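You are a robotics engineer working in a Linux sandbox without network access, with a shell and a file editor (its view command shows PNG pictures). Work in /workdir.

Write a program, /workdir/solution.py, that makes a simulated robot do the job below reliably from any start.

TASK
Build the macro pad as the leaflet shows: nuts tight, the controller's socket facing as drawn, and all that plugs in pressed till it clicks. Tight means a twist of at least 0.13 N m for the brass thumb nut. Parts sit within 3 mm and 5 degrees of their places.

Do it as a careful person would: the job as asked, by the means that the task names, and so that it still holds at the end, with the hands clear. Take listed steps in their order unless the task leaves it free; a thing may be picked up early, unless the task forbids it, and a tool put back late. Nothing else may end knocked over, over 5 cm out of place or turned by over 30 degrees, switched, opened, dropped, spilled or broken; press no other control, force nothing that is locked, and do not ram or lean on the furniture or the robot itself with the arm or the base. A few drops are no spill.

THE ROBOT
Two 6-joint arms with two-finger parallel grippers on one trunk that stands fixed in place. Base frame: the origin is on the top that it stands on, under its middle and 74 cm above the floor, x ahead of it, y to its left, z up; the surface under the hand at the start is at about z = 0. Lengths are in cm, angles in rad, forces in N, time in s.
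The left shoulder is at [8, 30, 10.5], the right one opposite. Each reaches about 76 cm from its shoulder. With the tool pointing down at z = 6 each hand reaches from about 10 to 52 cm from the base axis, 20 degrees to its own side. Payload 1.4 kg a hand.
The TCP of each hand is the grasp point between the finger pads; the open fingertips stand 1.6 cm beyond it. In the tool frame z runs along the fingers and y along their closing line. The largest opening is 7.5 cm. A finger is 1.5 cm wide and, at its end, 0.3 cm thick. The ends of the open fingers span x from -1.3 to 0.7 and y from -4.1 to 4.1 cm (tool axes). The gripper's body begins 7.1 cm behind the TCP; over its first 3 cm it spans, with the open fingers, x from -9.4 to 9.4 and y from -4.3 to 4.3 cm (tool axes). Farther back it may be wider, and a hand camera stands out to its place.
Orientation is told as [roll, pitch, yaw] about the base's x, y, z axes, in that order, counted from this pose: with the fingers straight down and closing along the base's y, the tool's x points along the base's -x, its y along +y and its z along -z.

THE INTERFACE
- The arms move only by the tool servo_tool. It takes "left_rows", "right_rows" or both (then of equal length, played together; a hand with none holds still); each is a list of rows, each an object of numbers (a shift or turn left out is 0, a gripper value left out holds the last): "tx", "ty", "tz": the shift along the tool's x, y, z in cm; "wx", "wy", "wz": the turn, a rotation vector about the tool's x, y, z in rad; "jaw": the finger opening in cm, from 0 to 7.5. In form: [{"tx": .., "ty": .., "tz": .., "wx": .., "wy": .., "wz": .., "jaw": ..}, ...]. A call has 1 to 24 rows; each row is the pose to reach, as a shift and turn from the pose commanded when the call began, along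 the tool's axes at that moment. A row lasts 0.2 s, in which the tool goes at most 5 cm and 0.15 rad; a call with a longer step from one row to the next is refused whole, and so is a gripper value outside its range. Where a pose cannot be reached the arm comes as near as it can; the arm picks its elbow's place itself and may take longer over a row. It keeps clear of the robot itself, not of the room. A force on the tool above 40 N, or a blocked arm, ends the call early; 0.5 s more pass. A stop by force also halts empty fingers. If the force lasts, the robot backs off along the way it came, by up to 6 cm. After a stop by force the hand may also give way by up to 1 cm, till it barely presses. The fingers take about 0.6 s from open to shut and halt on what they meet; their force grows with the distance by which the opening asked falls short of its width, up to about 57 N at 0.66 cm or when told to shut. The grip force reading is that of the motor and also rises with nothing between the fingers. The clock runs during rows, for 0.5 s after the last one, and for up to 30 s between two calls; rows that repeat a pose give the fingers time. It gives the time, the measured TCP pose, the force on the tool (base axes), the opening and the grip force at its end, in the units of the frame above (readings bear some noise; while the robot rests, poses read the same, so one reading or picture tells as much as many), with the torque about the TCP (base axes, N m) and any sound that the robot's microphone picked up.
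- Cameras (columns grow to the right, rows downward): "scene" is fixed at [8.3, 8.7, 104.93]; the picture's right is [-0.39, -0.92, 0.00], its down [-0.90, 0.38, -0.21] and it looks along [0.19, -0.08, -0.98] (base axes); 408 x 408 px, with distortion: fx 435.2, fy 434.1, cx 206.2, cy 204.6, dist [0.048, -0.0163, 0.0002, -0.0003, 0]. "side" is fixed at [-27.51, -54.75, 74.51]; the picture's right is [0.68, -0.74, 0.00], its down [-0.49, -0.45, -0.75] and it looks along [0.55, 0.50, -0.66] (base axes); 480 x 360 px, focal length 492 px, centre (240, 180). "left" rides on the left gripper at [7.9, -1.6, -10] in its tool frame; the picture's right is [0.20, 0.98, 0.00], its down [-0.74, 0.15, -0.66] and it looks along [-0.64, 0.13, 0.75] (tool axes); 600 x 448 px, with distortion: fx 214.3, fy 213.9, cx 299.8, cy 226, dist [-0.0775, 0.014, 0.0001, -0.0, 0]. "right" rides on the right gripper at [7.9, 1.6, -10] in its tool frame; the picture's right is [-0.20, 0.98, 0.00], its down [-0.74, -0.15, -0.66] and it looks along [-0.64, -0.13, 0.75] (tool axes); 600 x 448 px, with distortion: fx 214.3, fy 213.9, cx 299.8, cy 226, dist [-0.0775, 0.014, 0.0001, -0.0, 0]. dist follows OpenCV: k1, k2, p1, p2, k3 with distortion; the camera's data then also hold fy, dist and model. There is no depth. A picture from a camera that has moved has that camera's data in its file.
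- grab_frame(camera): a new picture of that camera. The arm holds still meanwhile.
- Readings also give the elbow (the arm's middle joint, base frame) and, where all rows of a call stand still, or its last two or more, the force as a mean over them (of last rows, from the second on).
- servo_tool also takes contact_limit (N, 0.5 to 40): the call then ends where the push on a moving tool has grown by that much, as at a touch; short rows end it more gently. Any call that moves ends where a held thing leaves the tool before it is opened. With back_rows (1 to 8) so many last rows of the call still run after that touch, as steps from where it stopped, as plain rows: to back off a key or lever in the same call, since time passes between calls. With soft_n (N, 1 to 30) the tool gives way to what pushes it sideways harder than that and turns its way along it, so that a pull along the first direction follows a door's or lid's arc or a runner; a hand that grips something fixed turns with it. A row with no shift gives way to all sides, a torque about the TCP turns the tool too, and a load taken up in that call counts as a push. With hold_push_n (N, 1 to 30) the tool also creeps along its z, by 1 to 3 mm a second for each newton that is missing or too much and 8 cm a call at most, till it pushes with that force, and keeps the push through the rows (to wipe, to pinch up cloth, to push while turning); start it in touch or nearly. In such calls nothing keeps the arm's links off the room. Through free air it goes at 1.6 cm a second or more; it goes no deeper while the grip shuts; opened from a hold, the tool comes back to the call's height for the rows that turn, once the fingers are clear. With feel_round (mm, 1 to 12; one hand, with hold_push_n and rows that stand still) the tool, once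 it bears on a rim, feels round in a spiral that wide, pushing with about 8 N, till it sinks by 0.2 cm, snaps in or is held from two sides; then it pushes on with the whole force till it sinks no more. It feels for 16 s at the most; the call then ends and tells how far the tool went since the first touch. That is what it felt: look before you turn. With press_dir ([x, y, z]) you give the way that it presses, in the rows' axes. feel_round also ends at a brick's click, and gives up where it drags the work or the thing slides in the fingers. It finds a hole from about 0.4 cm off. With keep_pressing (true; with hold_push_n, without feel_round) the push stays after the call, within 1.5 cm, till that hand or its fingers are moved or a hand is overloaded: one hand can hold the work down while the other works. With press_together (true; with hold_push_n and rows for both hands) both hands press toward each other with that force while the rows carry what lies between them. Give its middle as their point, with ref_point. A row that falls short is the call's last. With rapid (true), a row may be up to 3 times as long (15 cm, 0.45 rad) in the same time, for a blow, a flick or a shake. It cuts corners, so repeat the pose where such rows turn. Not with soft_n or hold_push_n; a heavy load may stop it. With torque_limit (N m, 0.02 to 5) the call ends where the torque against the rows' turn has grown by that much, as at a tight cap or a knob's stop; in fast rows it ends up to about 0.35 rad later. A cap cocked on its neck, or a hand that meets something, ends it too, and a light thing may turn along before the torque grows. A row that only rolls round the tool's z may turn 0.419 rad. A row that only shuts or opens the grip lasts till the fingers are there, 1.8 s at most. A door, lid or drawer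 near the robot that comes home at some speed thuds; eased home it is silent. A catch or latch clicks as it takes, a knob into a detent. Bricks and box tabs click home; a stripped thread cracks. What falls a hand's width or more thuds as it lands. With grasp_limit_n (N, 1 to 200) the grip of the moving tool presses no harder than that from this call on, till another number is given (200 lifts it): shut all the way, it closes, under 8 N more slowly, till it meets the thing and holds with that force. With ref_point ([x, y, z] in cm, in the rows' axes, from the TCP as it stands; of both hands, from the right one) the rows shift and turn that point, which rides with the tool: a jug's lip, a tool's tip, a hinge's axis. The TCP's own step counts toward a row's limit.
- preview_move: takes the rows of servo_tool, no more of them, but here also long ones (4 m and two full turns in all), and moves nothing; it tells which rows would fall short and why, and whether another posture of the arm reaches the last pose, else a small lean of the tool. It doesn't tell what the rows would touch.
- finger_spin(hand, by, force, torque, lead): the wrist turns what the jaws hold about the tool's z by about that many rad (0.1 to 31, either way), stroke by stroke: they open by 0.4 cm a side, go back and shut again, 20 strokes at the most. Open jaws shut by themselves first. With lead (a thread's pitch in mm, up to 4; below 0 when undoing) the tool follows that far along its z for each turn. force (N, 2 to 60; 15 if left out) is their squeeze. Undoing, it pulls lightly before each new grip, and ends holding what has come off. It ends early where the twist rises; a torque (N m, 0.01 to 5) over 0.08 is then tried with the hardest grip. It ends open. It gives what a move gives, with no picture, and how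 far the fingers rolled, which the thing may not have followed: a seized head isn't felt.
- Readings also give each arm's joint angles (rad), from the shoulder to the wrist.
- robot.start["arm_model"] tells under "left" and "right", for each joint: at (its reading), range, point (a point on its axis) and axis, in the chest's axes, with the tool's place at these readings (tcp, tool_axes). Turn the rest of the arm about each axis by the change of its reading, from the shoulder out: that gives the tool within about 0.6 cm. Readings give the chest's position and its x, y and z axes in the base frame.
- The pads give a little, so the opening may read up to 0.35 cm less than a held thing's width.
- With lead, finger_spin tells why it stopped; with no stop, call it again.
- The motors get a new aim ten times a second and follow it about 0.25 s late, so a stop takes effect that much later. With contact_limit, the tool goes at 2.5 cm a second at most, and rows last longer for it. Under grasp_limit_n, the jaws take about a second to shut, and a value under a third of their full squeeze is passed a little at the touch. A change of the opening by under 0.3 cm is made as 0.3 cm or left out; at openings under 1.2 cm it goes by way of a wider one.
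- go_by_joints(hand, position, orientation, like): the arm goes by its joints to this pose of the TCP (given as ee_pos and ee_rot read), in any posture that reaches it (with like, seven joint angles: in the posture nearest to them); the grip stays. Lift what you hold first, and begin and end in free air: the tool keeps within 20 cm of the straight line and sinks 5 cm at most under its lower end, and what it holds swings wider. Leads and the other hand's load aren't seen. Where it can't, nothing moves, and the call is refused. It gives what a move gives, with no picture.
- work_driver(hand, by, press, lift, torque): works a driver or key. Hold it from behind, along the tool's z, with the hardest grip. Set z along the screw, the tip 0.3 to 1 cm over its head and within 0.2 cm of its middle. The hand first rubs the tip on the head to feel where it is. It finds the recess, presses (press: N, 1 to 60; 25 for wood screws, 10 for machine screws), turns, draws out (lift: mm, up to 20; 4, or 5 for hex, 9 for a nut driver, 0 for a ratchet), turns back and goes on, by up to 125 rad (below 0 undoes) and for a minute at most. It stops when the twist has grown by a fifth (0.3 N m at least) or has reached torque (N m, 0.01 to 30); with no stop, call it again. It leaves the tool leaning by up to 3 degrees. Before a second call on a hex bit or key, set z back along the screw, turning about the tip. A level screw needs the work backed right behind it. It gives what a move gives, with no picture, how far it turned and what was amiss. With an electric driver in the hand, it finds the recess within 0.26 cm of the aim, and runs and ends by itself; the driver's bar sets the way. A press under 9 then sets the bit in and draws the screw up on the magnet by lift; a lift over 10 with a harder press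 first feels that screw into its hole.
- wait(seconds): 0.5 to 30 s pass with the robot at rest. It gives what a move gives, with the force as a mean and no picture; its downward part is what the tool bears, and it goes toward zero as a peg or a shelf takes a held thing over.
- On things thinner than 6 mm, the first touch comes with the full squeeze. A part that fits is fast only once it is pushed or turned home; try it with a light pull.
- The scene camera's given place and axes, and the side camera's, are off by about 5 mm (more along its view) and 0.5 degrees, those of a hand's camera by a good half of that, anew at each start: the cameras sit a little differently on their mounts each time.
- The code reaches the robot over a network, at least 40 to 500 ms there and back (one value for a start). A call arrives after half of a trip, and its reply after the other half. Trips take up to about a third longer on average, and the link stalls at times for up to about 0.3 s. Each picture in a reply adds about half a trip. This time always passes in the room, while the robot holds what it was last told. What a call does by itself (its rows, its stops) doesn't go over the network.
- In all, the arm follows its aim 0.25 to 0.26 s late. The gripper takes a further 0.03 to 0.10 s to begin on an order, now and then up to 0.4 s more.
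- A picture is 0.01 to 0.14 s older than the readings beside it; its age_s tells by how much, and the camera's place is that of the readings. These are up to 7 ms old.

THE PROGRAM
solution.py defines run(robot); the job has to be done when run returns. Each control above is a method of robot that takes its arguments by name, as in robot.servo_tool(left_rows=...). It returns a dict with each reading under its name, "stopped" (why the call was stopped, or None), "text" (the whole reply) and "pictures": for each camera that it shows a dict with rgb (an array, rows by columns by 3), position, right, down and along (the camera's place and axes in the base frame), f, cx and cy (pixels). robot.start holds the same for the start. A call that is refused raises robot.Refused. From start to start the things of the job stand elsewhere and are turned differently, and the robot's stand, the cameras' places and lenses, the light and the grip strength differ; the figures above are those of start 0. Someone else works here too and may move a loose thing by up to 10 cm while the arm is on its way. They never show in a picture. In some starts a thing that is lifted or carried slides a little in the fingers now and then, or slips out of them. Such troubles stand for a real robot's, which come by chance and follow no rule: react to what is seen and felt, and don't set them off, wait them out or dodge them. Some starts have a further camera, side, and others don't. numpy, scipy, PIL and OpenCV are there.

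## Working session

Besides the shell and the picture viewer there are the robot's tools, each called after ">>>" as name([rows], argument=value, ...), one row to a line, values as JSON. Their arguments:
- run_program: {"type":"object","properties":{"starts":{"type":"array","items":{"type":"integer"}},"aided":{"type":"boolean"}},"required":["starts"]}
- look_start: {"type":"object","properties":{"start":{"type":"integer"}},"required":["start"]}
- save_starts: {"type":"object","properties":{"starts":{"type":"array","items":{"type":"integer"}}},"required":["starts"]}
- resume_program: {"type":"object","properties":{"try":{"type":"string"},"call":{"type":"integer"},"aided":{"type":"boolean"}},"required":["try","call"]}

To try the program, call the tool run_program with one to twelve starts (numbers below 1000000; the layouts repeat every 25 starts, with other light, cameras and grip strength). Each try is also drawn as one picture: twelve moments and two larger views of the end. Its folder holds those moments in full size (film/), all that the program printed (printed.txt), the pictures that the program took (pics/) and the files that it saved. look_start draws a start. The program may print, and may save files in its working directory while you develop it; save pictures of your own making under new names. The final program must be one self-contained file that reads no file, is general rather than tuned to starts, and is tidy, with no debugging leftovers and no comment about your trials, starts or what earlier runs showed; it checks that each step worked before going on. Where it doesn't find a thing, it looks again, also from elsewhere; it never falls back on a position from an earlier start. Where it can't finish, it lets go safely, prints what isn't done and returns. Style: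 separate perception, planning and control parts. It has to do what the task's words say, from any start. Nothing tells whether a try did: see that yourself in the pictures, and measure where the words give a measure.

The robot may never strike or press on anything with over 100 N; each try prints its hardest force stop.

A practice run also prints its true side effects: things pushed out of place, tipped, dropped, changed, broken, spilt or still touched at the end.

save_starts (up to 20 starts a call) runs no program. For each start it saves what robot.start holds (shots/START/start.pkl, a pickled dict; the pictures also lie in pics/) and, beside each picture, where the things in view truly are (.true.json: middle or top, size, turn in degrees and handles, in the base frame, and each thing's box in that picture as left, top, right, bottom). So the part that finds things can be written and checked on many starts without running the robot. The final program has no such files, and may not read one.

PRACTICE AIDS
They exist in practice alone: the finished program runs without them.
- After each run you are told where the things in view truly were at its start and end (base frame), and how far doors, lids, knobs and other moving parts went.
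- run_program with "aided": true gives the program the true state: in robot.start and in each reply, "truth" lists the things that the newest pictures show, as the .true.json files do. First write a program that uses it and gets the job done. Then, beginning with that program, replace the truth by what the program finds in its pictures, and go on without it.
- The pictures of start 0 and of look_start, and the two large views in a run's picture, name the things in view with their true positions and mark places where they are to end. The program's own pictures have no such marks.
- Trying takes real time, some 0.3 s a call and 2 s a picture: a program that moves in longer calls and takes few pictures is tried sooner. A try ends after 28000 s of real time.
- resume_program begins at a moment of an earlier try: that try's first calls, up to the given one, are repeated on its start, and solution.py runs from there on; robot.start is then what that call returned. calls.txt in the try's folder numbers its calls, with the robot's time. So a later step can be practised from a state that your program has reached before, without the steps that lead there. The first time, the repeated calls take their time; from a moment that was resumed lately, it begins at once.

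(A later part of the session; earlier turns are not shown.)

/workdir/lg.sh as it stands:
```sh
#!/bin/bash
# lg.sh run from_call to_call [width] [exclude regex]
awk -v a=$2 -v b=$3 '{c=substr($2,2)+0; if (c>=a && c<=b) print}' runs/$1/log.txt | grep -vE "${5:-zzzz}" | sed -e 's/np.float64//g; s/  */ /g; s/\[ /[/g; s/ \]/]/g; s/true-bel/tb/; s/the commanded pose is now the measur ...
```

```bash
cd /workdir; for s in 1 8 12 19 4; do echo "#### $s"; grep -E "  thread|wiggle|laid" runs/035_start$s/log.txt | cut -c1-130; done
```

```text
#### 1
 117.9 c52   thread True (0, 0) [-0.12 -0.11  1.3   0.49  0.26 -0.01] w5.54 gf12.8 F[0.9, -0.2, 0.5]
 123.2 c56   laid True 137/144 [ 0.05 -0.01  0.09  0.35  0.21 -0.02] true-bel [-0.15  0.23  0.02] dy0 tilt0
 157.4 c76   thread True (0, 0) [-0.08  0.    1.35  0.14  0.11  0.03] w5.54 gf14.5 F[1.4, -0.2, 0.8]
 162.9 c80   laid True 133/146 [-0.03  0.09  0.03  0.31  0.24 -0.02] true-bel [-0.24  0.12  0.03] dy0 tilt0
 197.7 c101   thread True (0, 0) [ 0.05 -0.06  1.05 -0.27  0.17 -0.14] w5.54 gf11.6 F[0.7, 0.4, 0.6]
 202.7 c105   laid True 211/225 [ 0.01 -0.02  0.04  0.05  0.36 -0.29] true-bel [-0.19  0.21 -0.05] dy-0 tilt0
 236.2 c123   thread True (0, 0) [ 0.07 -0.04  0.78 -0.09 -0.06  0.17] w5.58 gf12.8 F[1.4, -0.5, 0.8]
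 240.0 c126   laid True 249/254 [ 0.02  0.1   0.01  0.19  0.3  -0.09] true-bel [-0.29  0.24  0.04] dy0 tilt0
 271.0 c144   thread True (0, 0) [-0.01 -0.02  0.61 -0.29 -0.26  0.07] w5.54 gf13.9 F[-2.2, 1.9, 2.8]
 274.7 c147   laid True 216/234 [ 0.02  0.08  0.12  0.07  0.34 -0.  ] true-bel [-0.29  0.19  0.02] dy0 tilt0
#### 8
 108.2 c54   wiggle [ -0.03   0.11  -0.38   0.94  -0.58 179.9 ] w5.54 gf13.2 F[-0.8, -0.2, -1.6]
 109.2 c56   thread True (0, 0) [ 0.05 -0.12  1.68  0.54 -0.15 -0.14] w5.54 gf13.4 F[0.2, 0.9, 0.5]
 112.7 c60   laid True 126/136 [-0.12  0.08  0.12 -0.06  0.09 -0.27] true-bel [-0.04 -0.1   0.06] dy0 tilt0
 132.3 c78   thread True (0, 0) [-0.01 -0.06  1.23  0.08  0.18 -0.03] w1.07 gf55.2 F[1.2, -1.3, 0.4]
 135.9 c82   laid True 125/138 [ 0.13 -0.1   0.11 -0.51  0.39  0.02] true-bel [-0.06 -0.09  0.11] dy-0 tilt0
 162.9 c101   wiggle [   0.09   -0.05   -0.82    0.35    0.38 -179.79] w5.54 gf13.9 F[-0.6, -0.3, 0.6]
 163.9 c103   thread True (0, 0) [-0.12  0.04  0.95  0.24  0.26  0.2 ] w5.54 gf13.3 F[-0.1, -0.1, -0.3]
 167.2 c107   laid True 213/229 [-0.22  0.06  0.18 -0.06  0.15 -0.  ] true-bel [-0.04 -0.14  0.06] dy0 tilt0
 193.8 c127   thread True (0, 0) [ 0.22 -0.07  0.96  0.31 -0.72 -0.06] w5.59 gf15.1 F[0.4, -1.1, -0.3]
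 197.1 c131   laid True 234/244 [ 0.13 -0.06  0.14 -0.65 -0.09 -0.14] true-bel [ 0.09 -0.07  0.1 ] dy0 tilt0
 228.7 c148   wiggle [-0.   -0.07 -0.53  0.12 -0.1   0.15] w5.54 gf13.3 F[0.6, -1.5, -0.9]
 235.4 c151   wiggle [-0.02 -0.06 -0.8   0.12 -0.08  0.26] w5.54 gf13.2 F[0.2, -1.7, 0.2]
 241.1 c153   wiggle [-0.05 -0.04 -0.81  0.23 -0.25  0.26] w5.54 gf13.8 F[0.2, -1.8, 0.1]
 242.1 c154   thread False (0, 0) [ 0.16 -0.04  2.49  0.5  -0.66  0.16] w5.54 gf13.8 F[-0.5, 0.1, -0.8]
 256.0 c164   wiggle [-0.05 -0.02 -0.81  0.28 -0.32  0.11] w5.54 gf13.0 F[0.2, -1.1, 0.9]
 261.7 c166   wiggle [-0.02 -0.05 -0.81  0.27 -0.43  0.05] w5.54 gf13.1 F[1.6, -1.4, 1.0]
 262.7 c167   thread False (0, 0) [-0.13 -0.03  2.41  0.28 -0.32  0.05] w5.54 gf13.6 F[-1.0, 2.9, -1.2]
 273.9 c173   wiggle [-0.02 -0.16 -0.79 -0.39  0.8  -0.1 ] w5.54 gf13.6 F[0.1, 3.2, 0.5]
 280.6 c176   wiggle [-0.   -0.09 -0.81 -0.06  0.4  -0.01] w5.54 gf13.1 F[0.6, -1.3, 1.6]
 286.2 c178   wiggle [-0.02 -0.03 -0.78 -0.    0.28  0.1 ] w5.54 gf14.0 F[1.8, -5.3, 3.0]
 287.2 c179   thread False (0.2, 0) [ 0.15  0.02  2.35  0.21 -0.01 -0.03] w5.54 gf13.7 F[0.1, 3.0, -0.7]
 301.2 c189   wiggle [-0.03 -0.07 -0.81  0.2  -0.53 -0.04] w5.54 gf14.0 F[0.9, -2.1, 1.9]
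 306.9 c191   wiggle [-0.06 -0.1  -0.8   0.25 -0.64 -0.04] w5.54 gf13.9 F[0.5, -2.0, 1.8]
 308.0 c192   thread False (-0.2, 0) [-0.04 -0.11  2.42  0.25 -0.65 -0.04] w5.54 gf13.9 F[-0.5, 0.9, -0.3]
 320.7 c200   wiggle [-0.02  0.05 -0.64 -0.31  0.04 -0.12] w5.54 gf13.1 F[1.0, -1.9, -0.8]
 327.3 c203   wiggle [-0.03  0.08 -0.77 -0.32 -0.01 -0.24] w5.54 gf14.1 F[0.5, -2.9, 0.4]
 333.0 c205   wiggle [ 0.    0.04 -0.79 -0.32 -0.01 -0.29] w5.54 gf13.7 F[0.7, -2.0, -0.2]
 334.0 c206   thread False (0, 0.2) [ 0.19  0.22  2.49  0.17 -0.83 -0.31] w5.54 gf13.3 F[0.5, -0.6, 0.1]
 346.4 c214   wiggle [ 0.09 -0.21 -0.76  0.27 -0.37 -0.2 ] w5.54 gf13.8 F[2.0, -2.1, 1.8]
 352.1 c216   wiggle [ 0.08 -0.21 -0.76  0.27 -0.37 -0.2 ] w5.54 gf13.4 F[1.5, -1.6, 0.8]
 353.1 c217   thread False (0, -0.2) [-0.03 -0.35  2.36  0.22 -0.15 -0.26] w5.54 gf13.8 F[-0.8, 2.1, -0.7]
 396.0 c244   wiggle [ -0.01  -0.02  -0.51   0.68  -0.21 179.72] w5.52 gf12.8 F[-0.3, -1.8, 0.4]
 397.0 c246   thread True (0, 0) [ 0.06 -0.05  0.77 -0.09 -0.46 -0.41] w5.52 gf13.3 F[-0.5, -0.4, 0.3]
 400.5 c250   laid True 211/226 [-0.07  0.08  0.22 -0.18 -0.01 -0.23] true-bel [-0.09  0.01  0.12] dy0 tilt0
#### 12
 107.5 c55   thread True (0, 0) [ 0.03 -0.14  1.52 -0.25 -0.26 -0.2 ] w5.55 gf14.2 F[0.7, 0.0, 1.1]
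 111.0 c59   laid True 129/133 [-0.09  0.08  0.04 -0.25  0.03 -0.11] true-bel [-0.12  0.01  0.04] dy0 tilt0
 133.4 c77   thread True (0, 0) [ 0.1   0.02  1.21 -0.23  0.16 -0.04] w5.55 gf9.0 F[-1.1, 0.1, 0.6]
 137.0 c81   laid True 114/116 [ 0.02 -0.09  0.08 -0.44 -0.16 -0.01] true-bel [-0.17  0.09  0.09] dy0 tilt0
 169.5 c103   wiggle [ 0.03 -0.03 -0.52  0.19  0.23 -0.08] w5.51 gf10.8 F[-0.4, -1.2, -0.1]
 176.2 c106   wiggle [ 0.05 -0.05 -0.92 -0.27  3.99  0.02] w5.51 gf11.2 F[0.9, -0.7, 0.1]
 181.8 c108   wiggle [ 0.02 -0.02 -0.92  0.57  6.07  0.05] w5.51 gf11.3 F[0.1, -0.3, 0.6]
 183.0 c109   thread False (0, 0) [0.02 0.01 2.91 0.35 5.94 0.03] w5.51 gf11.2 F[0.3, -0.4, -1.0]
 189.8 c116   thread True (0, 0) [-0.11 -0.05  1.05 -0.49  1.73 -0.05] w5.51 gf10.5 F[-0.1, -0.4, 0.3]
 193.0 c120   laid True 229/235 [-0.06 -0.18  0.12 -0.16 -0.24 -0.05] true-bel [-0.16  0.13  0.02] dy-0 tilt0
 218.9 c139   wiggle [-0.07 -0.13 -1.09 -0.36  4.78  0.36] w5.59 gf17.2 F[-0.8, -0.2, -0.2]
 218.9 c140   thread True (0, 0) [-0.08 -0.12  0.67 -0.4   3.79  0.4 ] w5.59 gf17.2 F[-0.8, -0.2, -0.2]
 222.1 c144   laid True 237/243 [-0.05 -0.12  0.08 -0.35 -0.01  0.45] true-bel [-0.2   0.11  0.09] dy1 tilt0
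 247.8 c162   wiggle [   0.05   -0.13   -0.74    0.25   -0.09 -179.95] w5.55 gf14.8 F[-1.3, 0.1, 1.0]
 254.4 c165   wiggle [   0.08   -0.12   -0.82   -6.55    0.76 -179.74] w5.55 gf14.3 F[-3.2, -0.6, 5.1]
 260.1 c167   wiggle [   0.07   -0.12   -0.81   -5.55    0.73 -179.86] w5.55 gf14.5 F[-2.6, -0.6, 4.6]
 261.3 c168   thread False (0, 0) [ 0.02  0.06  2.11 -0.01 -3.24  0.01] w5.55 gf14.5 F[0.9, -0.7, -1.2]
 273.5 c176   wiggle [   0.05   -0.1    -0.8    -7.41   -0.8  -179.82] w5.55 gf14.5 F[-1.9, -1.6, 2.4]
 279.2 c178   wiggle [   0.04   -0.11   -0.79   -6.19   -0.55 -179.76] w5.55 gf14.6 F[-1.9, -0.8, 3.2]
 280.4 c179   thread False (0, 0) [ 0.01  0.04  2.13  0.75 -3.65 -0.05] w5.55 gf14.4 F[0.2, 0.3, -0.1]
 293.0 c187   wiggle [   0.09   -0.02   -0.61   -0.8     0.02 -179.83] w5.55 gf14.7 F[-0.2, -0.4, -0.1]
 299.6 c190   wiggle [   0.09   -0.07   -0.86   -7.26    0.73 -179.66] w5.55 gf15.1 F[-1.9, -1.1, 3.2]
 305.3 c192   wiggle [   0.07   -0.1    -0.84   -5.31    0.33 -179.92] w5.55 gf14.1 F[-0.7, -0.6, 1.0]
 306.6 c193   thread False (0.2, 0) [-0.04  0.04  2.15  0.25 -2.97  0.03] w5.55 gf15.3 F[0.5, -0.8, -1.4]
 313.1 c200   thread True (-0.2, 0) [ 0.01  0.07  0.57  0.09 -1.16  0.01] w5.55 gf15.0 F[-0.2, 0.7, 1.8]
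 315.6 c203   laid True 216/223 [-0.    0.22  0.11  0.79  0.07  0.33] true-bel [-0.25  0.13  0.1 ] dy1 tilt0
#### 19
  95.3 c51   thread True (0, 0) [ 0.12 -0.07  1.31 -0.41 -0.01  0.14] w5.54 gf14.5 F[-0.5, 0.4, 0.6]
  98.7 c55   laid True 132/140 [-0.08  0.07  0.11 -0.05  0.17  0.08] true-bel [ 0.07 -0.02  0.05] dy0 tilt0
 128.4 c76   thread True (0, 0) [-0.01  0.04  1.12 -0.07 -0.17 -0.3 ] w5.56 gf12.6 F[0.2, 0.9, -0.2]
 131.7 c80   laid True 131/143 [ 0.05 -0.03  0.09  0.03 -0.06 -0.25] true-bel [ 0.03 -0.02  0.09] dy-0 tilt0
 158.3 c99   wiggle [  -0.11    0.19   -0.03   -0.29    1.18 -179.93] w5.52 gf14.5 F[-1.3, -1.5, 5.6]
 163.7 c100   wiggle [ -0.16   0.11  -0.09  -0.16  -0.74 179.87] w5.52 gf14.3 F[-1.0, 0.0, 6.7]
 164.9 c101   thread False (0, 0) [-0.   -0.06  3.03 -0.12  0.37  0.08] w5.52 gf13.7 F[-0.9, 0.7, -1.5]
 171.4 c108   thread True (0, 0) [-0.07  0.03  0.95 -0.11  0.07 -0.05] w5.52 gf14.5 F[0.6, 0.2, 0.6]
 174.8 c112   laid True 220/230 [-0.2   0.09  0.2   0.09  0.16 -0.25] true-bel [ 0.02 -0.11  0.04] dy0 tilt0
 200.9 c132   wiggle [ 0.07 -0.08 -0.66 -0.16  0.28 -0.25] w5.59 gf15.1 F[-0.4, -0.5, 0.0]
 201.9 c134   thread True (0, 0) [ 0.09 -0.01  0.99 -0.61  0.45 -0.39] w5.59 gf15.3 F[0.6, 0.6, -0.1]
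 205.0 c138   laid True 235/243 [ 0.08 -0.12  0.16 -0.29 -0.23  0.04] true-bel [-0.06  0.01  0.1 ] dy0 tilt0
 231.1 c159   wiggle [   0.02   -0.15   -0.89   -5.94   -1.04 -179.88] w5.5 gf11.7 F[0.3, -0.2, -1.3]
 231.1 c160   thread True (0, 0) [-0.02  0.15  0.54  0.69 -2.33  0.14] w5.5 gf11.7 F[0.3, -0.2, -1.3]
 234.2 c164   laid True 212/221 [-0.02  0.11  0.16 -0.03  0.11  0.18] true-bel [-0.05  0.03  0.11] dy0 tilt0
#### 4
 127.1 c71   wiggle [-0.07 -0.04 -1.2   0.5  -3.85 -0.08] w5.54 gf13.9 F[-0.3, -0.4, 0.0]
 127.1 c72   thread True (0, 0) [-0.08 -0.03  1.1   0.23 -3.65 -0.08] w5.54 gf13.9 F[-0.3, -0.4, 0.0]
 130.0 c76   laid True 141/146 [-0.11  0.1   0.   -0.15 -0.08  0.12] true-bel [-0.01  0.38  0.02] dy-0 tilt0
 155.3 c94   wiggle [-0.13  0.05 -0.69 -0.    0.53  0.27] w5.54 gf13.9 F[0.1, -1.7, -0.4]
 156.3 c96   thread True (0, 0) [-0.06 -0.02  1.13 -0.19  0.17  0.13] w5.54 gf13.9 F[0.8, 0.5, 0.2]
 159.4 c100   laid True 137/143 [-0.19  0.02  0.03  0.41 -0.11  0.31] true-bel [-0.09  0.37  0.09] dy0 tilt0
 182.6 c120   thread True (0, 0) [ 0.09 -0.07  0.92  0.91 -0.62  0.13] w5.56 gf10.7 F[-0.5, 0.1, -0.2]
 184.9 c123   laid True 214/223 [ 0.17 -0.05  0.15 -0.29 -0.04  0.16] true-bel [0.04 0.38 0.06] dy0 tilt0
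 212.7 c142   wiggle [-0.01  0.02 -0.63  0.34  0.09  0.08] w5.59 gf10.5 F[0.5, -0.9, -0.8]
 213.7 c144   thread True (0, 0) [ 0.02 -0.03  0.81  0.85  2.01 -0.15] w5.59 gf10.8 F[0.4, -0.5, -2.2]
 216.1 c147   laid True 236/254 [-0.02  0.02  0.18 -0.07  0.06 -0.01] true-bel [-0.04  0.27  0.14] dy-0 tilt0
 250.4 c170   wiggle [-0.06  0.06 -0.56  0.31  0.4   0.38] w5.54 gf13.6 F[-0.3, -0.5, -0.7]
 251.4 c172   thread True (0, 0) [-0.01  0.09  0.71  0.27  0.17  0.24] w5.54 gf13.7 F[0.2, -1.2, 2.8]
 253.7 c175   laid True 214/231 [-0.06  0.13  0.21 -1.14  0.07  0.44] true-bel [0.06 0.34 0.2 ] dy0 tilt0
```

```bash
cd /workdir; ./lg.sh 035_start8 132 168 170; echo; ./lg.sh 035_start12 150 180 170
```

```text
 204.4 c134 confirm [0.06 -0.01 -0. 0.1 -0.17 0.21] tb [0.02 -0.14 0.06] dy-0 tilt0 []
 211.9 c141 in hand ok 169/190 [0.02 0.02 -0.06 0.62 0.13 0.39] tb [0.12 -0.12 0.03] dy0 tilt0
 211.9 c141 taken w5.54 gf13.1 F[0.9, -0.8, -0.4] held [-0.16 0.02 0.22 -0.62 0.13 -0.39] tb [0.12 -0.12 0.03] dy0 tilt0
 219.0 c144 in hand ok 144/191 [0. 0. 0.01 -0.15 0.08 -0.01] tb [-0.01 0.07 0.02] dy0 tilt6
 219.0 c144 pad 180/184 good=True [0. -0. -0.09 -0.01]
 228.7 c148 wiggle [-0. -0.07 -0.53 0.12 -0.1 0.15] w5.54 gf13.3 F[0.6, -1.5, -0.9]
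 229.8 c150 in hand NO 132/190 [0.01 0. 0.02 -0.04 -0.88 -0.02] tb [0.04 0. -0.04] dy-0 tilt1
 235.4 c151 wiggle [-0.02 -0.06 -0.8 0.12 -0.08 0.26] w5.54 gf13.2 F[0.2, -1.7, 0.2]
 235.4 c152 in hand NO 128/191 [0.01 0. 0.06 -0.87 -1.58 -0.06] tb [0.05 -0. -0.05] dy-0 tilt2
 241.1 c153 wiggle [-0.05 -0.04 -0.81 0.23 -0.25 0.26] w5.54 gf13.8 F[0.2, -1.8, 0.1]
 242.1 c154 thread False (0, 0) [0.16 -0.04 2.49 0.5 -0.66 0.16] w5.54 gf13.8 F[-0.5, 0.1, -0.8]
 243.5 c156 in hand ok 138/190 [0.02 0. 0.02 0.18 -2.34 0.04] tb [-0.08 0. 0.06] dy-0 tilt8
 243.5 c156 pad 182/185 good=True [-0.03 0.03 -0.13 0.15]
 250.3 c163 in hand NO 135/190 [-0.01 -0. 0.02 -0.12 -0.83 -0.01] tb [-0.16 -0.06 -0.02] dy-0 tilt1
 256.0 c164 wiggle [-0.05 -0.02 -0.81 0.28 -0.32 0.11] w5.54 gf13.0 F[0.2, -1.1, 0.9]
 256.0 c165 in hand NO 136/190 [-0.01 -0. 0.03 -0.43 -0.8 -0.05] tb [-0.01 -0.06 -0.04] dy-0 tilt1
 261.7 c166 wiggle [-0.02 -0.05 -0.81 0.27 -0.43 0.05] w5.54 gf13.1 F[1.6, -1.4, 1.0]
 262.7 c167 thread False (0, 0) [-0.13 -0.03 2.41 0.28 -0.32 0.05] w5.54 gf13.6 F[-1.0, 2.9, -1.2]

 235.4 c156 in hand ok 178/197 [0.12 0.01 0.13 0.21 -0.07 -0.02] tb [-0.02 0.05 0.05] dy0 tilt0
 235.4 c156 taken w5.55 gf14.8 F[-1.0, -2.1, -1.1] held [-0.11 0.01 0.22 -0.21 -0.07 -0.03] tb [-0.02 0.06 0.06] dy0 tilt0
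 238.5 c158 in hand ok 175/197 [-0. -0.01 -0. -0.35 -0.07 0.02] tb [-0.11 0.04 -0.03] dy-0 tilt1
 238.5 c158 pad 123/130 good=True [-0. 0. -0.09 0.02]
 247.8 c162 wiggle [0.05 -0.13 -0.74 0.25 -0.09 -179.95] w5.55 gf14.8 F[-1.3, 0.1, 1.0]
 248.8 c164 in hand ok 175/195 [0.02 0.01 0.02 0.41 -4.05 -0.17] tb [-0.07 0.05 0.06] dy-0 tilt4
 254.4 c165 wiggle [0.08 -0.12 -0.82 -6.55 0.76 -179.74] w5.55 gf14.3 F[-3.2, -0.6, 5.1]
 254.4 c166 in hand ok 177/195 [-0. 0. -0.01 -0.08 0.64 -0.03] tb [-0.09 0.1 -0.04] dy-0 tilt4
 260.1 c167 wiggle [0.07 -0.12 -0.81 -5.55 0.73 -179.86] w5.55 gf14.5 F[-2.6, -0.6, 4.6]
 261.3 c168 thread False (0, 0) [0.02 0.06 2.11 -0.01 -3.24 0.01] w5.55 gf14.5 F[0.9, -0.7, -1.2]
 262.8 c170 in hand ok 166/195 [-0. 0. 0.01 0.2 -0.17 -0.09] tb [-0.08 0.1 0.02] dy-0 tilt1
 262.8 c170 pad 138/146 good=True [0.03 0. -0.1 0.01]
 267.9 c175 in hand ok 183/194 [0.02 -0.01 0.02 -0.24 -4.09 0.09] tb [-0.14 0.08 0.02] dy0 tilt4
 273.5 c176 wiggle [0.05 -0.1 -0.8 -7.41 -0.8 -179.82] w5.55 gf14.5 F[-1.9, -1.6, 2.4]
 273.5 c177 in hand ok 183/195 [-0.01 0. -0.01 0.15 0.89 -0.11] tb [-0.1 0.09 0.04] dy-0 tilt4
 279.2 c178 wiggle [0.04 -0.11 -0.79 -6.19 -0.55 -179.76] w5.55 gf14.6 F[-1.9, -0.8, 3.2]
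 280.4 c179 thread False (0, 0) [0.01 0.04 2.13 0.75 -3.65 -0.05] w5.55 gf14.4 F[0.2, 0.3, -0.1]
```

```bash
cd /workdir; cat src/32_plates.py | sed -n 1,155p; cat src/33_parts.py
```

```text
# ================================================================ perception: plates

TONE_BLUR = np.array([0.12, 0.04, 0.04], np.float32)
PALE = ("grey", "white")      # shades that can be taken for one another
LEANS = ((0, 0), (0.25, 0), (-0.25, 0), (0, 0.1), (0, -0.1))      # about u and v, to start from
EDGE_MIX = np.array([[0.33, 0.33, 0.33], [1.0, 0, -0.85], [-0.6, 1.1, -0.5]], np.float32).T


def likeness(tone, *shades):
    """How well tones match any of these shades, from 0 to 1."""
    ranges = [np.array(SHADES[shade], np.float32).T for shade in shades]
    beyond = [np.maximum(np.maximum(low - tone, tone - high), 0) / TONE_BLUR for low, high in ranges]
    return np.exp(-0.5 * np.min([(far * far).sum(-1) for far in beyond], 0))


def steps_along(profiles, width):
    """At each place of the profiles, the mean over the samples before it less that over those after it."""
    kernel = np.r_[np.ones(width), 0, -np.ones(width)].astype(np.float32) / width
    return cv2.filter2D(profiles, -1, kernel[None], borderType=cv2.BORDER_REPLICATE)


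def trace_rims(view, thing, frame, reach):
    """Looks for a thing's rims within reach (pixels) of where its pose puts them.

    Gives, for the samples that the view shows: how the pose moves each across its rim, how far it
    is from the rim in the picture, that distance's spread (infinite where no rim is seen).
    """
    to_camera = inverse(view.camera) @ frame

    def seen(local):
        return view.lens.project(carry(to_camera, local))

    points, across, flank, vague = thing.outline(seen, reach >= 4)
    pixels = seen(points)
    keep = view.shows(pixels, 3) if len(points) else np.zeros(0, bool)
    if keep.sum() < 4:
        return np.zeros((0, 6)), np.zeros(0), np.zeros(0)
    points, pixels, across, flank, vague = (values[keep] for values in (points, pixels, across, flank, vague))

    pitch = 0.5 if reach < 4 else 1.0
    offsets = np.arange(-math.ceil(reach / pitch) - 4, math.ceil(reach / pitch) + 5) * pitch
    line = pixels[:, None] + across[:, None] * offsets[:, None]
    rgb = sample(view.rgb, line)
    step = steps_along(likeness(tones(rgb), *thing.shades), 4)
    if reach < 4:
        slope = np.linalg.norm(steps_along(rgb @ EDGE_MIX, 1), axis=-1)
        worth = slope * np.clip(cv2.dilate(step, np.ones((1, 5))) / 0.3, 0, 1) / 3.0
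    else:
        worth = step * 3.0 * np.exp(-0.5 * (offsets / reach) ** 2)
    worth = worth * view.shows(line, 2)
    rows, best = np.arange(len(worth)), worth[:, 4:-4].argmax(1) + 4
    before, peak, after = (worth[rows, best + i] for i in (-1, 0, 1))
    found = (peak > 1.0) & (peak >= before) & (peak >= after)
    gaps = offsets[best] + pitch * 0.5 * (before - after) / np.minimum(before - 2 * peak + after, -1e-6)
    spreads = (0.3 + 1.0 / np.maximum(peak, 1.0) + 1.2 * flank) if reach < 4 else reach / 4 + flank / 2
    moves = np.stack([((seen(points + 1e-3 * axis) - pixels) * across).sum(1) / 1e-3 for axis in np.eye(3)], 1)
    return np.hstack([moves, np.cross(points, moves)]), np.where(found, gaps, 0), np.where(found, spreads * vague, np.inf)


def rim_equations(effect, gaps, spreads, prior_firm, prior_pull):
    """Normal equations of the rim samples, with those that disagree with the rest weighed down."""
    step = np.zeros(6)
    for _ in range(4):
        weights = 1 / (spreads ** 2 + (gaps - effect @ step) ** 2)
        weights *= 1 / (1 + ((gaps - effect @ step) / (3 * spreads)) ** 2)
        firm, pull = effect.T @ (effect * weights[:, None]), -effect.T @ (weights * gaps)
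        step = -np.linalg.solve(firm + prior_firm, pull + prior_pull)
    agreeing = np.isfinite(spreads) & (np.abs(gaps - effect @ step) < 2 * spreads)
    return firm, pull, step, agreeing


class Fit:
    """The pose near a guess at which a thing's rims best match some views."""

    def __init__(self, views, thing, guess, spread, reaches):
        self.frame, prior = guess, np.diag(np.asarray(spread, float) ** -2)
        for reach in reaches:
            traces = [trace_rims(view, thing, self.frame, reach) for view in views]
            effect, gaps, spreads = (np.concatenate(part) for part in zip(*traces))
            prior_pull = prior @ twist_of(inverse(guess) @ self.frame)
            self.firm, pull, step, agreeing = rim_equations(effect, gaps, spreads, prior, prior_pull)
            self.frame = self.frame @ twisted(step)
        self.pull = pull + self.firm @ step
        self.agreeing, self.shown = int(agreeing.sum()), len(agreeing)      # how many samples agree, and of how many
        crosswise = agreeing[np.abs(effect[:, 0]) > np.abs(effect[:, 1])]
        self.anchored = crosswise.sum() >= 3                                # whether they fix its place lengthwise
        self.good = self.anchored and self.agreeing >= 25 and agreeing.mean() > 0.45 and crosswise.mean() >= 0.35
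        self.refuted = self.shown >= 50 and (agreeing.mean() < 0.3 or len(crosswise) >= 20 and crosswise.mean() < 0.15)


class Sighting(Fit):
    """What one view tells about a plate's pose relative to its camera."""

    def __init__(self, view, plate, guess, spread):
        super().__init__([view], plate, guess, spread * np.array([1, 1, 1, 0.12, 0.08, 0.08]), (8, 5, 3, 2, 2))
        self.view, self.relative = view, inverse(view.camera) @ self.frame
        into_plate = adjoint(inverse(self.frame) @ view.hand)
        noise = into_plate @ np.diag(VIEW_NOISE ** 2) @ into_plate.T
        loosen = np.linalg.inv(np.eye(6) + self.firm @ noise)
        self.firm, self.pull = loosen @ self.firm, loosen @ self.pull

    def linearised(self, frame):
        gap = twist_of(inverse(self.view.camera @ self.relative) @ frame)
        weight = 1 / (1 + gap @ self.firm @ gap / 12)
        return weight * self.firm, weight * (self.firm @ gap + self.pull)


def match_plate(plate, grid, evidence):
    """The level poses (x, y, yaw) at which a plate best covers the evidence for it, with their scores."""
    span = np.arange(-28, 29) * grid.step
    x, y = np.meshgrid(span, span, indexing="ij")
    best, turns = np.full(grid.shape, -9.0, np.float32), np.zeros(grid.shape)
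    for yaw in np.arange(0, 2 * math.pi / plate.turns, math.pi / 36):
        u, v = x * math.cos(yaw) + y * math.sin(yaw), y * math.cos(yaw) - x * math.sin(yaw)
        top = plate.covers(u, v)
        beside = ~top & (np.abs(u) < HALF_LENGTH + 1.0) & (np.abs(v) < HALF_WIDTH + 1.0)
        kernel = top / top.sum() - 0.8 * beside / beside.sum()
        score = cv2.filter2D(evidence, -1, kernel.astype(np.float32), borderType=cv2.BORDER_CONSTANT)
        turns[score > best] = yaw
        best = np.maximum(best, score)
    peaks = np.argwhere((best == cv2.dilate(best, np.ones((13, 13)))) & (best > 0.2))
    found = [(float(best[i, j]), (grid.x[i, j], grid.y[i, j], turns[i, j])) for i, j in peaks]
    return sorted(found, reverse=True)


def best_views(views, frame, count):
    """The views that show most of a plate, and most sharply."""
    marks = carry(frame, [(u, v, 0) for u in (-10, -5, 0, 5, 10) for v in (-2.8, 2.8)])
    worth = [(np.minimum(view.sharpness(marks), 12) * view.shows(view.project(marks), 4)).sum() for view in views]
    return [views[i] for i in np.argsort(worth)[::-1][:count] if worth[i] > 20]


def lift_plate(views, plate, place, height):
    """A plate's full pose from its level pose in a mosaic, and the share of its rims that is seen."""
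    level = flat_pose(place[0], place[1], height, place[2])
    views, fits = best_views(views, level, 5), []
    for lean in LEANS if views else ():
        fit = Fit(views, plate, level @ twisted([0, 0, 0, *lean, 0]), [2, 2, 0.7, 0.15, 0.08, 0.2], (12, 10, 7, 5, 3, 3))
        fits.append((fit.agreeing / max(fit.shown, 60) * (1.0 if fit.anchored else 0.4), fit.frame))
        if fits[-1][0] > 0.8:
            break
    share, frame = max(fits, key=lambda fit: fit[0], default=(0.0, level))
    return share, frame @ HALF_TURN if plate.turns == 1 and facing(views, plate, frame) < 0 else frame


def facing(views, plate, frame):
    """Above 0 if the views show a plate's ends where this pose puts them, below 0 if they are the other way round."""
    looks = []
    for turned in (frame @ HALF_TURN, frame):
        seen = [(view, view.project(carry(turned, plate.telltales))) for view in views]
        alike = [likeness(sample(view.tones, pixels), *plate.shades)[view.shows(pixels)] for view, pixels in seen]
        looks.append(np.concatenate(alike + [[0.5]]).mean())
    return looks[0] - looks[1]


# ================================================================ perception: small parts

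BLOB_HEIGHT = 0.75
ON_TABLE = np.array([0.5, 0.5, 0.03, 0.005, 0.005, 0.3])      # how far a part on the table may be from a first guess
IN_HAND = np.array([0.2, 0.2, 0.03, 0.02, 0.02, 0.04])        # the same in the fingers

Find = collections.namedtuple("Find", "part score frame")


def find_blobs(view, shade):
    """The places of the patches of a shade that are about as large as a small part."""
    low, high = np.array(SHADES[shade], np.float32).T
    mask = cv2.inRange(view.tones, low - TONE_BLUR / 2, high + TONE_BLUR / 2) & (255 * (view.clearance > 2)).astype(np.uint8)
    _, _, stats, middles = cv2.connectedComponentsWithStats(cv2.morphologyEx(mask, cv2.MORPH_CLOSE, np.ones((5, 5))))
    places = view.on_plane(middles[1:], BLOB_HEIGHT)
    scales = view.lens.focal[0] / carry(inverse(view.camera), places)[:, 2]
    areas, spans = stats[1:, 4] / scales ** 2, stats[1:, 2:4].max(1) / scales
    return places[(areas > 0.35) & (stats[1:, 4] > 8) & (spans < 6.5) & (view.sharpness(places) > 3)]


def closest_views(views, place, count):
    """The views that show a small place best."""
    ring = place + disc(1.2, 0)[::3]
    worth = np.array([view.sharpness(place) * (view.camera[2, 3] / norm(view.camera[:3, 3] - place))
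                      * view.shows(view.project(ring), 3).mean() ** 2 for view in views])
    return [views[i] for i in np.argsort(-worth)[:count] if worth[i] > max(1.0, 0.55 * worth.max())]


def resemblance(view, part, frame):
    """How well a drawing of the part's colour at this pose matches the view: 1 at best."""
    pixels = view.project(carry(frame, part.corners))
    corner = np.floor(pixels.min(0)) - 4
    width, height = np.minimum(np.ceil(pixels.max(0)) + 5 - corner, 200).astype(int)
    drawing = np.zeros((3 * height, 3 * width), np.uint8)
    for solid, value in [(part.corners, 255)] + [(solid, 0) for solid in part.trim]:
        fill_hull(drawing, 3 * (view.project(carry(frame, solid)) - corner) + 1, value)
    drawn = cv2.GaussianBlur(cv2.resize(drawing, (width, height), interpolation=cv2.INTER_AREA) / 255, (0, 0), 1.0)
    window = np.stack(np.meshgrid(np.arange(width), np.arange(height)), -1) + corner
    shown, rgb = view.shows(window, 2), sample(view.rgb, window)
    drawn, tone = drawn[shown], tones(rgb[shown])
    own = likeness(tone, part.shades[0]) * drawn
    if own.sum() < 1:
        return 0.0
    tint = (tone - NEUTRAL) * ([1, 0, 0] if part is KNOB else [0, 1, 2])
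    usual = own @ tint / own.sum()
    seen = np.clip(tint @ usual / (usual @ usual), 0, 1)
    for shade in part.shades[1:]:
        seen = np.maximum(seen, drawn * likeness(tone, shade))
    return (1 - ((seen - drawn) ** 2).sum() / (drawn ** 2).sum()) * min(1.0, own.sum() / drawn.sum() / part.share)


def fit_part(views, part, place):
    """The pose on the table near a place at which a part best matches the views."""
    fits = []
    for yaw in np.arange(0, math.pi / max(part.turns // 2, 1), 0.53) if part.turns else [0]:
        fit = Fit(views, part, flat_pose(*place[:2], 0, yaw), ON_TABLE, (8, 5, 4, 3, 2))
        for turned in (fit.frame, fit.frame @ HALF_TURN) if part.turns == 1 else (fit.frame,):
            looks = np.mean(sorted(resemblance(view, part, turned) for view in views)[-2:])
            fits.append((0.75 * looks + 0.25 * fit.agreeing / max(fit.shown, 20), levelled(turned, 0)))
    return Find(part, *max(fits, key=lambda fit: fit[0]))


def find_parts(views, shades, allowed):
    """For each patch of these shades in an allowed place, the part that it is most like."""
    finds = []
    for shade in shades:
        places = np.vstack([find_blobs(view, shade) for view in views])
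        places = places[allowed(places[:, 0], places[:, 1])]
        while len(places):
            close = np.linalg.norm(places[:, None] - places, axis=-1) < 1.0
            place = np.median(places[close[close.sum(1).argmax()]], 0)
            places = places[np.linalg.norm(places - place, axis=1) > 1.6]
            near = closest_views(views, place, 3)
            if near:
                fits = [fit_part(near, part, place) for part in PARTS if shade in part.shades]
                finds.append(max(fits, key=lambda find: find.score))
    kept = []
    for find in sorted(finds, key=lambda find: -find.score):
        if find.score > find.part.least and all(distance(find.frame, other.frame) > 1.4 for other in kept):
            kept.append(find)
    return kept


def in_hand(view, thing, guess):
    """The pose of a thing in the fingers; None if the view does not show it well."""
    if thing in LAYERS:
        fit = Sighting(view, thing, guess, 0.3)
        if fit.good:
            return fit.frame
        lengthwise = (inverse(fit.frame) @ guess)[0, 3]      # with both ends hidden, the view can't tell this
        return fit.frame @ shifted(x=lengthwise) if fit.agreeing >= max(45, 0.75 * fit.shown) else None
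    fit = Fit([view], thing, guess, IN_HAND, (5, 3, 2, 2))
    return fit.frame if fit.agreeing >= max(7, 0.65 * fit.shown) else None
```

```bash
cd /workdir; ./lg.sh 035_start4 225 345 420 "heard"
```

```text
 334.9 c225 closed w0.88 gf53.2 F[-0.1, 0.3, 1.4] [-0.05 -0.01 -0.03 -0.01 -0.05 0.12]
 336.5 c227 in hand ok 17/17 [-0.1 0.04 0. -0. -0.07 0.04] tb [0.08 0.17 -0.06] dy-1 tilt1
 336.5 c227 taken w0.88 gf52.7 F[1.6, -0.6, -0.6] held [-0.04 0.04 -0.04 0.07 0. -0.04] tb [0.08 0.17 -0.06] dy-1 tilt1
 340.5 c229 in hand ok 17/17 [-0. -0.01 0. 0.3 -0.16 0.68] tb [-0.05 0.26 0.] dy-0 tilt1
 340.5 c229 pad 209/222 good=True [-0.02 -0.05 -0.21 -0.26]
 345.6 c235 in hand ok 17/18 [0.01 0.02 -0. 0.04 0.1 -0.8] tb [-0.03 0.23 -0.05] dy-1 tilt0
 345.6 c235 pad 210/217 good=True [-0.03 0.01 -0.24 -0.16]
 345.6 c235 rim [0.19 0.44 0.5] held moved [-0.14 -0.02 0.24] w0.88 gf52.8 F[0.1, 0.6, 5.4] tb [-0.18 0.23 0.19] dy-1 tilt0 yaw 91
 347.8 c236 seek True 1 [0.01 0.14 0.24]
 352.0 c239 home True [-0. 0.13 0.04] w0.88 gf52.6 F[0.8, 0.9, 3.2] tb [-0.12 0.23 0.15] dy-0 tilt0
 354.2 c241 ===== 13 plug in the display (real 500 s, cpu 25)
 354.2 c241 take display [45.53 -55.73 0.] y34 t0.0 right cost 1.9 yaw 180 at [0. 0. 2.01] pitch 0 fit=True touch=False
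 359.5 c243 confirm [0.23 -0.16 0. 0. 0. 1.46] tb [-0.21 0.04 0.01] dy-0 tilt0 [(0.96), (0.68)]
 367.3 c252 TROUBLE the fingers have missed the display ['plug', 'insert', 'fetch', 'take', 'close_on']
 367.3 c252 fingers [45.7 -55.39 3.81] y35 t179.1 w0.31 gf53.1 F[-1.8, 1.5, 5.0]
 369.9 c255 take display [45.81 -55.74 0.] y35 t0.0 right cost 1.0 yaw -90 at [-0. 0.31 1.94] pitch 11 fit=False touch=False
 373.8 c257 confirm NO tb [-1.41 1.74 0.01] dy-0 tilt180 [(0.99), (0.68)]
 373.8 c257 take display [44.51 -54. 0.] y35 t0.0 right cost 0.5 yaw 180 at [0. 0. 2.01] pitch 0 fit=True touch=False
 377.6 c259 confirm [-0.06 -0.15 0. 0. 0. 0.14] tb [-0.15 0.16 0.01] dy-1 tilt180 [(0.99)]
 384.9 c267 in hand NO 13/22 [0.07 -0. 0.01 0.16 0.34 -0.84] tb [0.04 0.13 -0.12] dy-1 tilt179
 384.9 c267 taken w2.87 gf53.2 F[2.7, -1.2, 0.1] held [-0.06 0. 0.19 0. 0. 0.] tb [0.04 0.13 -0.12] dy-1 tilt179
 388.9 c269 in hand NO 3/22 [0.13 0. 0. -0.01 -0.04 0.03] tb [-0.02 0.21 -0.02] dy-0 tilt179
 388.9 c269 pad 127/132 good=True [0.06 -0.02 -0.17 -0.15]
 393.9 c275 in hand NO 14/22 [0.09 -0. 0. 0.15 0.09 -1.01] tb [0.01 0.28 0.01] dy-1 tilt179
 393.9 c275 pad 101/114 good=True [0.07 0.02 -0.2 -0.01]
 393.9 c275 rim [0.22 0.33 0.38] held moved [-0.11 -0.02 0.17] w2.87 gf52.7 F[0.8, -0.4, 6.0] tb [0.01 0.39 0.18] dy-1 tilt179 yaw -0
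 422.1 c289 seek False 14 [0.02 0.09 0.4] [-0.01 0.03 0.39] [-0.08 0.13 0.39] [0.12 0.01 0.39] [0.03 0.15 0.39] [-0.01 0.02 0.41] [-0.17 -0.02 0.41] [0.04 -0.1 0.4] [0.11 0.14 0.42] [-0.08 0.2 0.39] [-0.27 0.12 0.39] [0.09 0.24 0.39] [0.24 0.04 0.4] [-0.15 -0.04 0.39]
 423.5 c291 in hand NO 8/22 [0.15 -0. 0. 0.01 -0.02 -0.18] tb [0.05 0.4 0.17] dy-0 tilt180
 423.5 c291 pad 137/141 good=True [0.03 -0.02 -0.16 -0.04]
 426.8 c295 in hand NO 13/22 [0.12 0. 0. -0.07 -0.12 0.54] tb [0.07 0.27 0.18] dy-1 tilt180
 426.8 c295 pad 113/128 good=True [-0.02 -0.05 -0.19 -0.05]
 426.8 c295 rim [-0.02 -0.29 0.38] held moved [0. 0. -0.01] w2.87 gf53.1 F[-0.3, -1.0, 3.7] tb [0.07 0.26 0.17] dy-1 tilt180 yaw 0
 454.9 c309 seek False 14 [0.03 0.03 0.4] [-0.06 0.07 0.4] [0.01 0.18 0.39] [0.19 0.12 0.39] [-0.11 0.04 0.41] [0.09 -0.02 0.38] [-0.09 -0.06 0.39] [-0.04 0.1 0.42] [-0.12 0.19 0.39] [0.11 0.18 0.39] [0.04 -0.02 0.4] [0.17 -0.04 0.38] [-0.21 0.06 0.37] [-0.09 0.19 0.37]
 456.2 c311 in hand NO 8/22 [0.15 0. 0. -0.04 -0.09 0.25] tb [0.04 0.33 0.13] dy-1 tilt180
 456.2 c311 pad 122/127 good=True [0.02 0.01 -0.18 0.04]
 461.2 c317 in hand ok 15/22 [0.11 -0. 0. -0.04 0.14 0.13] tb [0.08 0.17 0.16] dy-1 tilt179
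 461.2 c317 pad 103/117 good=True [-0.01 -0.01 -0.19 -0.06]
 461.2 c317 rim [0.17 0.34 0.38] held moved [0.11 -0. 0.02] w2.87 gf53.2 F[0.6, -1.0, 4.5] tb [0.08 0.18 0.17] dy-1 tilt179 yaw -0
 489.4 c331 seek False 14 [0.1 0.06 0.39] [-0.13 0.09 0.39] [-0.05 0.08 0.38] [-0.03 0.02 0.39] [-0.01 0.18 0.36] [0.12 -0.08 0.38] [0.11 0.1 0.38] [-0.07 -0.07 0.36] [0.03 0.19 0.38] [-0.14 0.22 0.38] [-0.1 0.06 0.38] [0.24 0.08 0.39] [-0.04 -0.09 0.37] [-0.24 -0.02 0.38]
 489.4 c331 TROUBLE the display does not go into its seat [   'plug', 'insert']
 489.4 c331 held [4.47 -48.18 2.23] y105 t0.4 tb [0.13 0.17 0.18] dy0 tilt179 w2.87 gf52.9 F[0.0, 0.0, 4.8]
 489.4 c331 put display [16. -53. 0.] y135 t0.0
 497.3 c337 put [16.03 -53.07 0.] y135 t0.0 tb [0.07 0.17 0.01] dy-0 tilt180
 497.3 c337 take display [16.03 -53.07 0.] y135 t0.0 right cost 0.0 yaw 180 at [0. 0. 2.01] pitch 0 fit=True touch=False
 498.6 c339 confirm [0. -0.05 0. 0. 0. -0.11] tb [0.04 0.14 0.01] dy-0 tilt180 [(0.99)]
```

```bash
cd /workdir; ls runs/035_start4 | head -40; sed -n 240,256p runs/035_start4/calls.txt | cut -c1-330; ./lg.sh 035_start4 1085 1132 220 "heard"
```

```text
calls.txt
film
film.png
log.txt
pics
printed.txt
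recs.pkl
solution.py
step01.pkl.gz
step02.pkl.gz
step03.pkl.gz
step04.pkl.gz
step05.pkl.gz
step06.pkl.gz
step07.pkl.gz
step12.pkl.gz
step13.pkl.gz
step14.pkl.gz
step15.pkl.gz
step16.pkl.gz
step17.pkl.gz
step18.pkl.gz
step19.pkl.gz
step20.pkl.gz
step21.pkl.gz
step22.pkl.gz
240 353.0 s servo_tool
241 354.2 s servo_tool
242 359.5 s servo_tool
243 359.5 s grab_frame
244 360.5 s servo_tool
245 361.4 s servo_tool
246 362.2 s servo_tool
247 363.0 s servo_tool
248 363.7 s servo_tool
249 364.7 s servo_tool
250 365.5 s servo_tool
251 366.3 s servo_tool
252 367.3 s servo_tool
253 368.7 s servo_tool
254 369.9 s servo_tool
255 370.0 s grab_frame
256 373.8 s servo_tool
1594.4 c1085 seek True 1 [0.12 -0.06 0.16]
1597.2 c1087 home True [0.12 -0.08 0.04] w1.67 gf53.4 F[0.7, -1.1, 4.2] true ?
1599.8 c1089 ===== 22 plug in the knob (real 3896 s, cpu 47)
1599.8 c1089 take knob [11.56 -35.2 0.] y-10 t0.0 right cost 3.6 yaw -90 at [0. -0.61 1.96] pitch 23 fit=False touch=False
1602.4 c1091 confirm [0.05 -0.05 0. 0. 0. -0.] true ? [(0.84), (0.75)]
1604.2 c1093 TROUBLE the arm did not get there ['fetch', 'put_aside', 'take', 'close_on', 'follow']
1604.2 c1093 fingers [11.57 -38.26 7.52] y80 t157.2 w2.98 gf0.1 F[0.3, -0.6, 0.6]
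1605.4 c1095 take knob [11.6 -35.26 0.] y8 t0.0 right cost 3.8 yaw -90 at [0. -0.82 1.93] pitch 32 fit=False touch=False
1607.5 c1097 confirm [0. -0.02 0. 0. 0. -0.] true ? [(0.88), (0.75)]
1612.1 c1102 TROUBLE the hand does not get to the knob ['insert', 'fetch', 'put_aside', 'take', 'close_on']
1612.1 c1102 fingers [12.69 -36.04 5.14] y98 t148.4 w2.98 gf0.2 F[0.1, 0.6, -0.5]
1613.3 c1104 take knob [11.6 -35.28 0.] y-2 t0.0 right cost 4.5 yaw -90 at [0. -0.82 1.93] pitch 32 fit=False touch=False
1615.3 c1106 confirm [-0.06 -0.06 0. 0. 0. 0.] true ? [(0.82), (0.75)]
1619.8 c1111 TROUBLE the hand does not get to the knob ['insert', 'fetch', 'put_aside', 'take', 'close_on']
1619.8 c1111 fingers [12.83 -36.09 5.47] y88 t148.7 w2.98 gf0.0 F[0.3, 1.9, 0.8]
1621.0 c1113 take knob [11.54 -35.34 0.] y-0 t0.0 right cost 5.0 yaw -90 at [0. -0.61 1.96] pitch 23 fit=False touch=False
1622.9 c1115 confirm [0.07 0.1 0. 0. 0. 0.] true ? [(0.9), (0.75)]
1627.4 c1120 TROUBLE the hand does not get to the knob ['insert', 'fetch', 'put_aside', 'take', 'close_on']
1627.4 c1120 fingers [12.77 -35.85 5.47] y90 t157.2 w2.98 gf0.2 F[0.5, 0.2, 0.5]
1628.4 c1122 take knob [11.61 -35.24 0.] y-4 t0.0 right cost 7.0 yaw -90 at [0. -0.82 1.93] pitch 32 fit=False touch=False
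1630.3 c1124 confirm [-0. -0.06 0. 0. 0. 0.] true ? [(0.78), (0.75)]
1634.9 c1129 TROUBLE the hand does not get to the knob ['insert', 'fetch', 'put_aside', 'take', 'close_on']
1634.9 c1129 fingers [12.93 -36. 5.5] y86 t148.4 w2.98 gf0.1 F[0.4, 0.4, -0.2]
1634.9 c1129 GAVE UP
1634.9 c1129 DONE
1639.2 c1132 end real 3956 s
```

```bash
cd /workdir; ./lg.sh 035_start1 148 172 260 "heard"; ./lg.sh 035_start1 508 570 260 "heard"; ./lg.sh 035_start1 615 635 260
```

```text
 325.4 c166 TROUBLE the arm did not get there [  'take_stock', 'tour', 'follow']
 947.3 c508 in hand NO 9/17 [0.01 0.05 0. 0.08 -0.01 -0.32] tb [-0.2 0.11 0.11] dy0 tilt0
 947.3 c508 pad 115/130 good=True [-0.07 0.06 -0.02 -0.17]
 947.3 c508 rim [-0.08 0.4 0.33] held moved [0.06 0.01 -0.08] w1.68 gf53.0 F[0.3, 0.3, 6.3] tb [-0.19 0.17 0.03] dy0 tilt0 yaw 0
 950.5 c509 seek True 1 [0. 0.03 0.14]
 954.1 c511 home True [0.05 0.04 0.06] w1.68 gf53.0 F[-1.3, 2.1, 1.7] tb [-0.15 0.14 0.] dy0 tilt0
 957.1 c513 ===== 20 plug in the green keycap (real 1910 s, cpu 35)
 957.1 c513 take green keycap [55.56 -14.65 0.] y6 t0.0 right cost 4.1 yaw 135 at [-0.58 0.58 1.93] pitch 32 fit=False touch=False
 962.0 c515 confirm [0.12 -0.24 0. 0. 0. 1.2] true ? [(0.96)]
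 969.6 c520 TROUBLE the fingers have missed the green keycap ['insert', 'fetch', 'put_aside', 'take', 'close_on']
 969.6 c520 fingers [55.25 -14.33 2.47] y-38 t147.6 w0.0 gf40.6 F[-0.2, 0.5, 1.1]
 972.6 c523 take green keycap [55.71 -14.87 0.] y8 t0.0 right cost 5.4 yaw -45 at [-0.71 0.71 1.88] pitch 40 fit=False touch=False
 983.3 c526 confirm NO true ? [(0.97)]
 983.3 c526 take green keycap [56.28 -15.55 0.] y-12 t0.0 right cost 4.2 yaw 135 at [-0.58 0.58 1.93] pitch 32 fit=False touch=False
 993.3 c529 confirm NO true ? []
 993.3 c529 search green keycap 1 views: None
1005.6 c535 TROUBLE the arm did not get there ['fetch', 'uncover', 'locate', 'tour', 'follow']
1005.6 c535 search green keycap 1 views: [56.58 -15.45 0.] y-11 t0.0 true ?
1005.6 c535 take green keycap [56.58 -15.45 0.] y-11 t0.0 right cost 8.0 yaw 135 at [-0.58 0.58 1.93] pitch 32 fit=False touch=False
1008.5 c536 TROUBLE the arm did not get there ['fetch', 'put_aside', 'take', 'travel', 'follow']
1008.5 c536 take green keycap [56.58 -15.45 0.] y-11 t0.0 right cost 8.0 yaw 135 at [-0.58 0.58 1.93] pitch 32 fit=False touch=False
1011.8 c537 TROUBLE the arm did not get there ['fetch', 'put_aside', 'take', 'travel', 'follow']
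1011.8 c537 take green keycap [56.58 -15.45 0.] y-11 t0.0 right cost 8.0 yaw 135 at [-0.58 0.58 1.93] pitch 32 fit=False touch=False
1013.5 c539 confirm [0.36 0.56 0. 0. 0. -2.88] true ? [(0.96)]
1015.9 c540 TROUBLE the arm did not get there ['insert', 'fetch', 'put_aside', 'take', 'follow']
1015.9 c540 fingers [53.32 -15.33 7.87] y-78 t153.6 w3.39 gf0.1 F[3.8, 3.0, 1.1]
1015.9 c540 GAVE UP
1015.9 c540 ===== 21 plug in the blue keycap (real 1957 s, cpu 38)
1017.2 c542 take blue keycap [47.11 -43.98 0.] y9 t0.0 right cost 1.1 yaw 90 at [0. 0. 1.96] pitch 0 fit=True touch=False
1022.0 c544 confirm [-0.16 -0.04 0. 0. 0. 0.15] true ? [(0.93)]
1030.7 c550 TROUBLE something beside the blue keycap is in the fingers' way ['plug', 'insert', 'fetch', 'take', 'close_on']
1030.7 c550 fingers [47.11 -44.01 2.68] y-81 t179.3 w2.57 gf0.0 F[-1.7, 0.9, -0.3]
1032.3 c552 take blue keycap [46.95 -44.04 0.] y99 t0.0 right cost 1.9 yaw 180 at [0. 0. 1.96] pitch 0 fit=True touch=False
1036.7 c555 confirm [0.14 -0.2 0. 0. 0. 0.49] true ? [(0.92)]
1041.0 c557 TROUBLE the arm did not get there ['insert', 'fetch', 'take', 'close_on', 'follow']
1041.0 c557 fingers [46.4 -43.82 7.24] y-150 t178.3 w2.57 gf0.0 F[-0.7, 0.4, 0.6]
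1042.3 c559 take blue keycap [47.13 -43.87 0.] y10 t0.0 right cost 1.7 yaw 0 at [-0.61 0. 1.96] pitch 23 fit=False touch=False
1045.7 c561 confirm [-0.2 -0.09 0. 0. 0. -1.35] true ? [(0.94)]
1054.5 c567 TROUBLE something beside the blue keycap is in the fingers' way ['insert', 'fetch', 'put_aside', 'take', 'close_on']
1054.5 c567 fingers [46.59 -44.23 2.67] y-172 t156.4 w2.57 gf0.1 F[2.1, -0.5, 0.4]
1057.3 c570 take blue keycap [46.95 -43.99 0.] y8 t0.0 right cost 3.2 yaw 90 at [0. 0. 1.96] pitch 0 fit=True touch=False
1138.0 c615 ===== 22 plug in the knob (real 2255 s, cpu 41)
1138.0 c615 take knob [50.77 -65.51 0.] y8 t0.0 right cost 4.5 yaw 0 at [-1. 0. 1.88] pitch 40 fit=False touch=False
1144.2 c617 confirm [0.51 -0.06 0. 0. 0. -0.] true ? [(0.88), (0.72)]
1158.5 c628 in hand ok 20/20 [0.39 -0.04 -0.29 0.13 -1.15 -0.23] true ?
1158.5 c628 taken w1.83 gf53.1 F[-0.4, 0.6, -0.9] held [-0.54 -0.04 -0.03 -0.25 -1.15 0.09] true ?
1158.5 c628 put knob [32. -50. 0.] y8 t0.0
1160.5 c629 TROUBLE the arm did not get there ['fetch', 'put_aside', 'put_down', 'travel', 'follow']
1160.5 c629 held [50.41 -65.23 6.06] y8 t1.1 true ? w1.83 gf53.3 F[-1.1, 0.9, 0.2]
1160.5 c629 put knob [32. -56. 0.] y8 t0.0
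```

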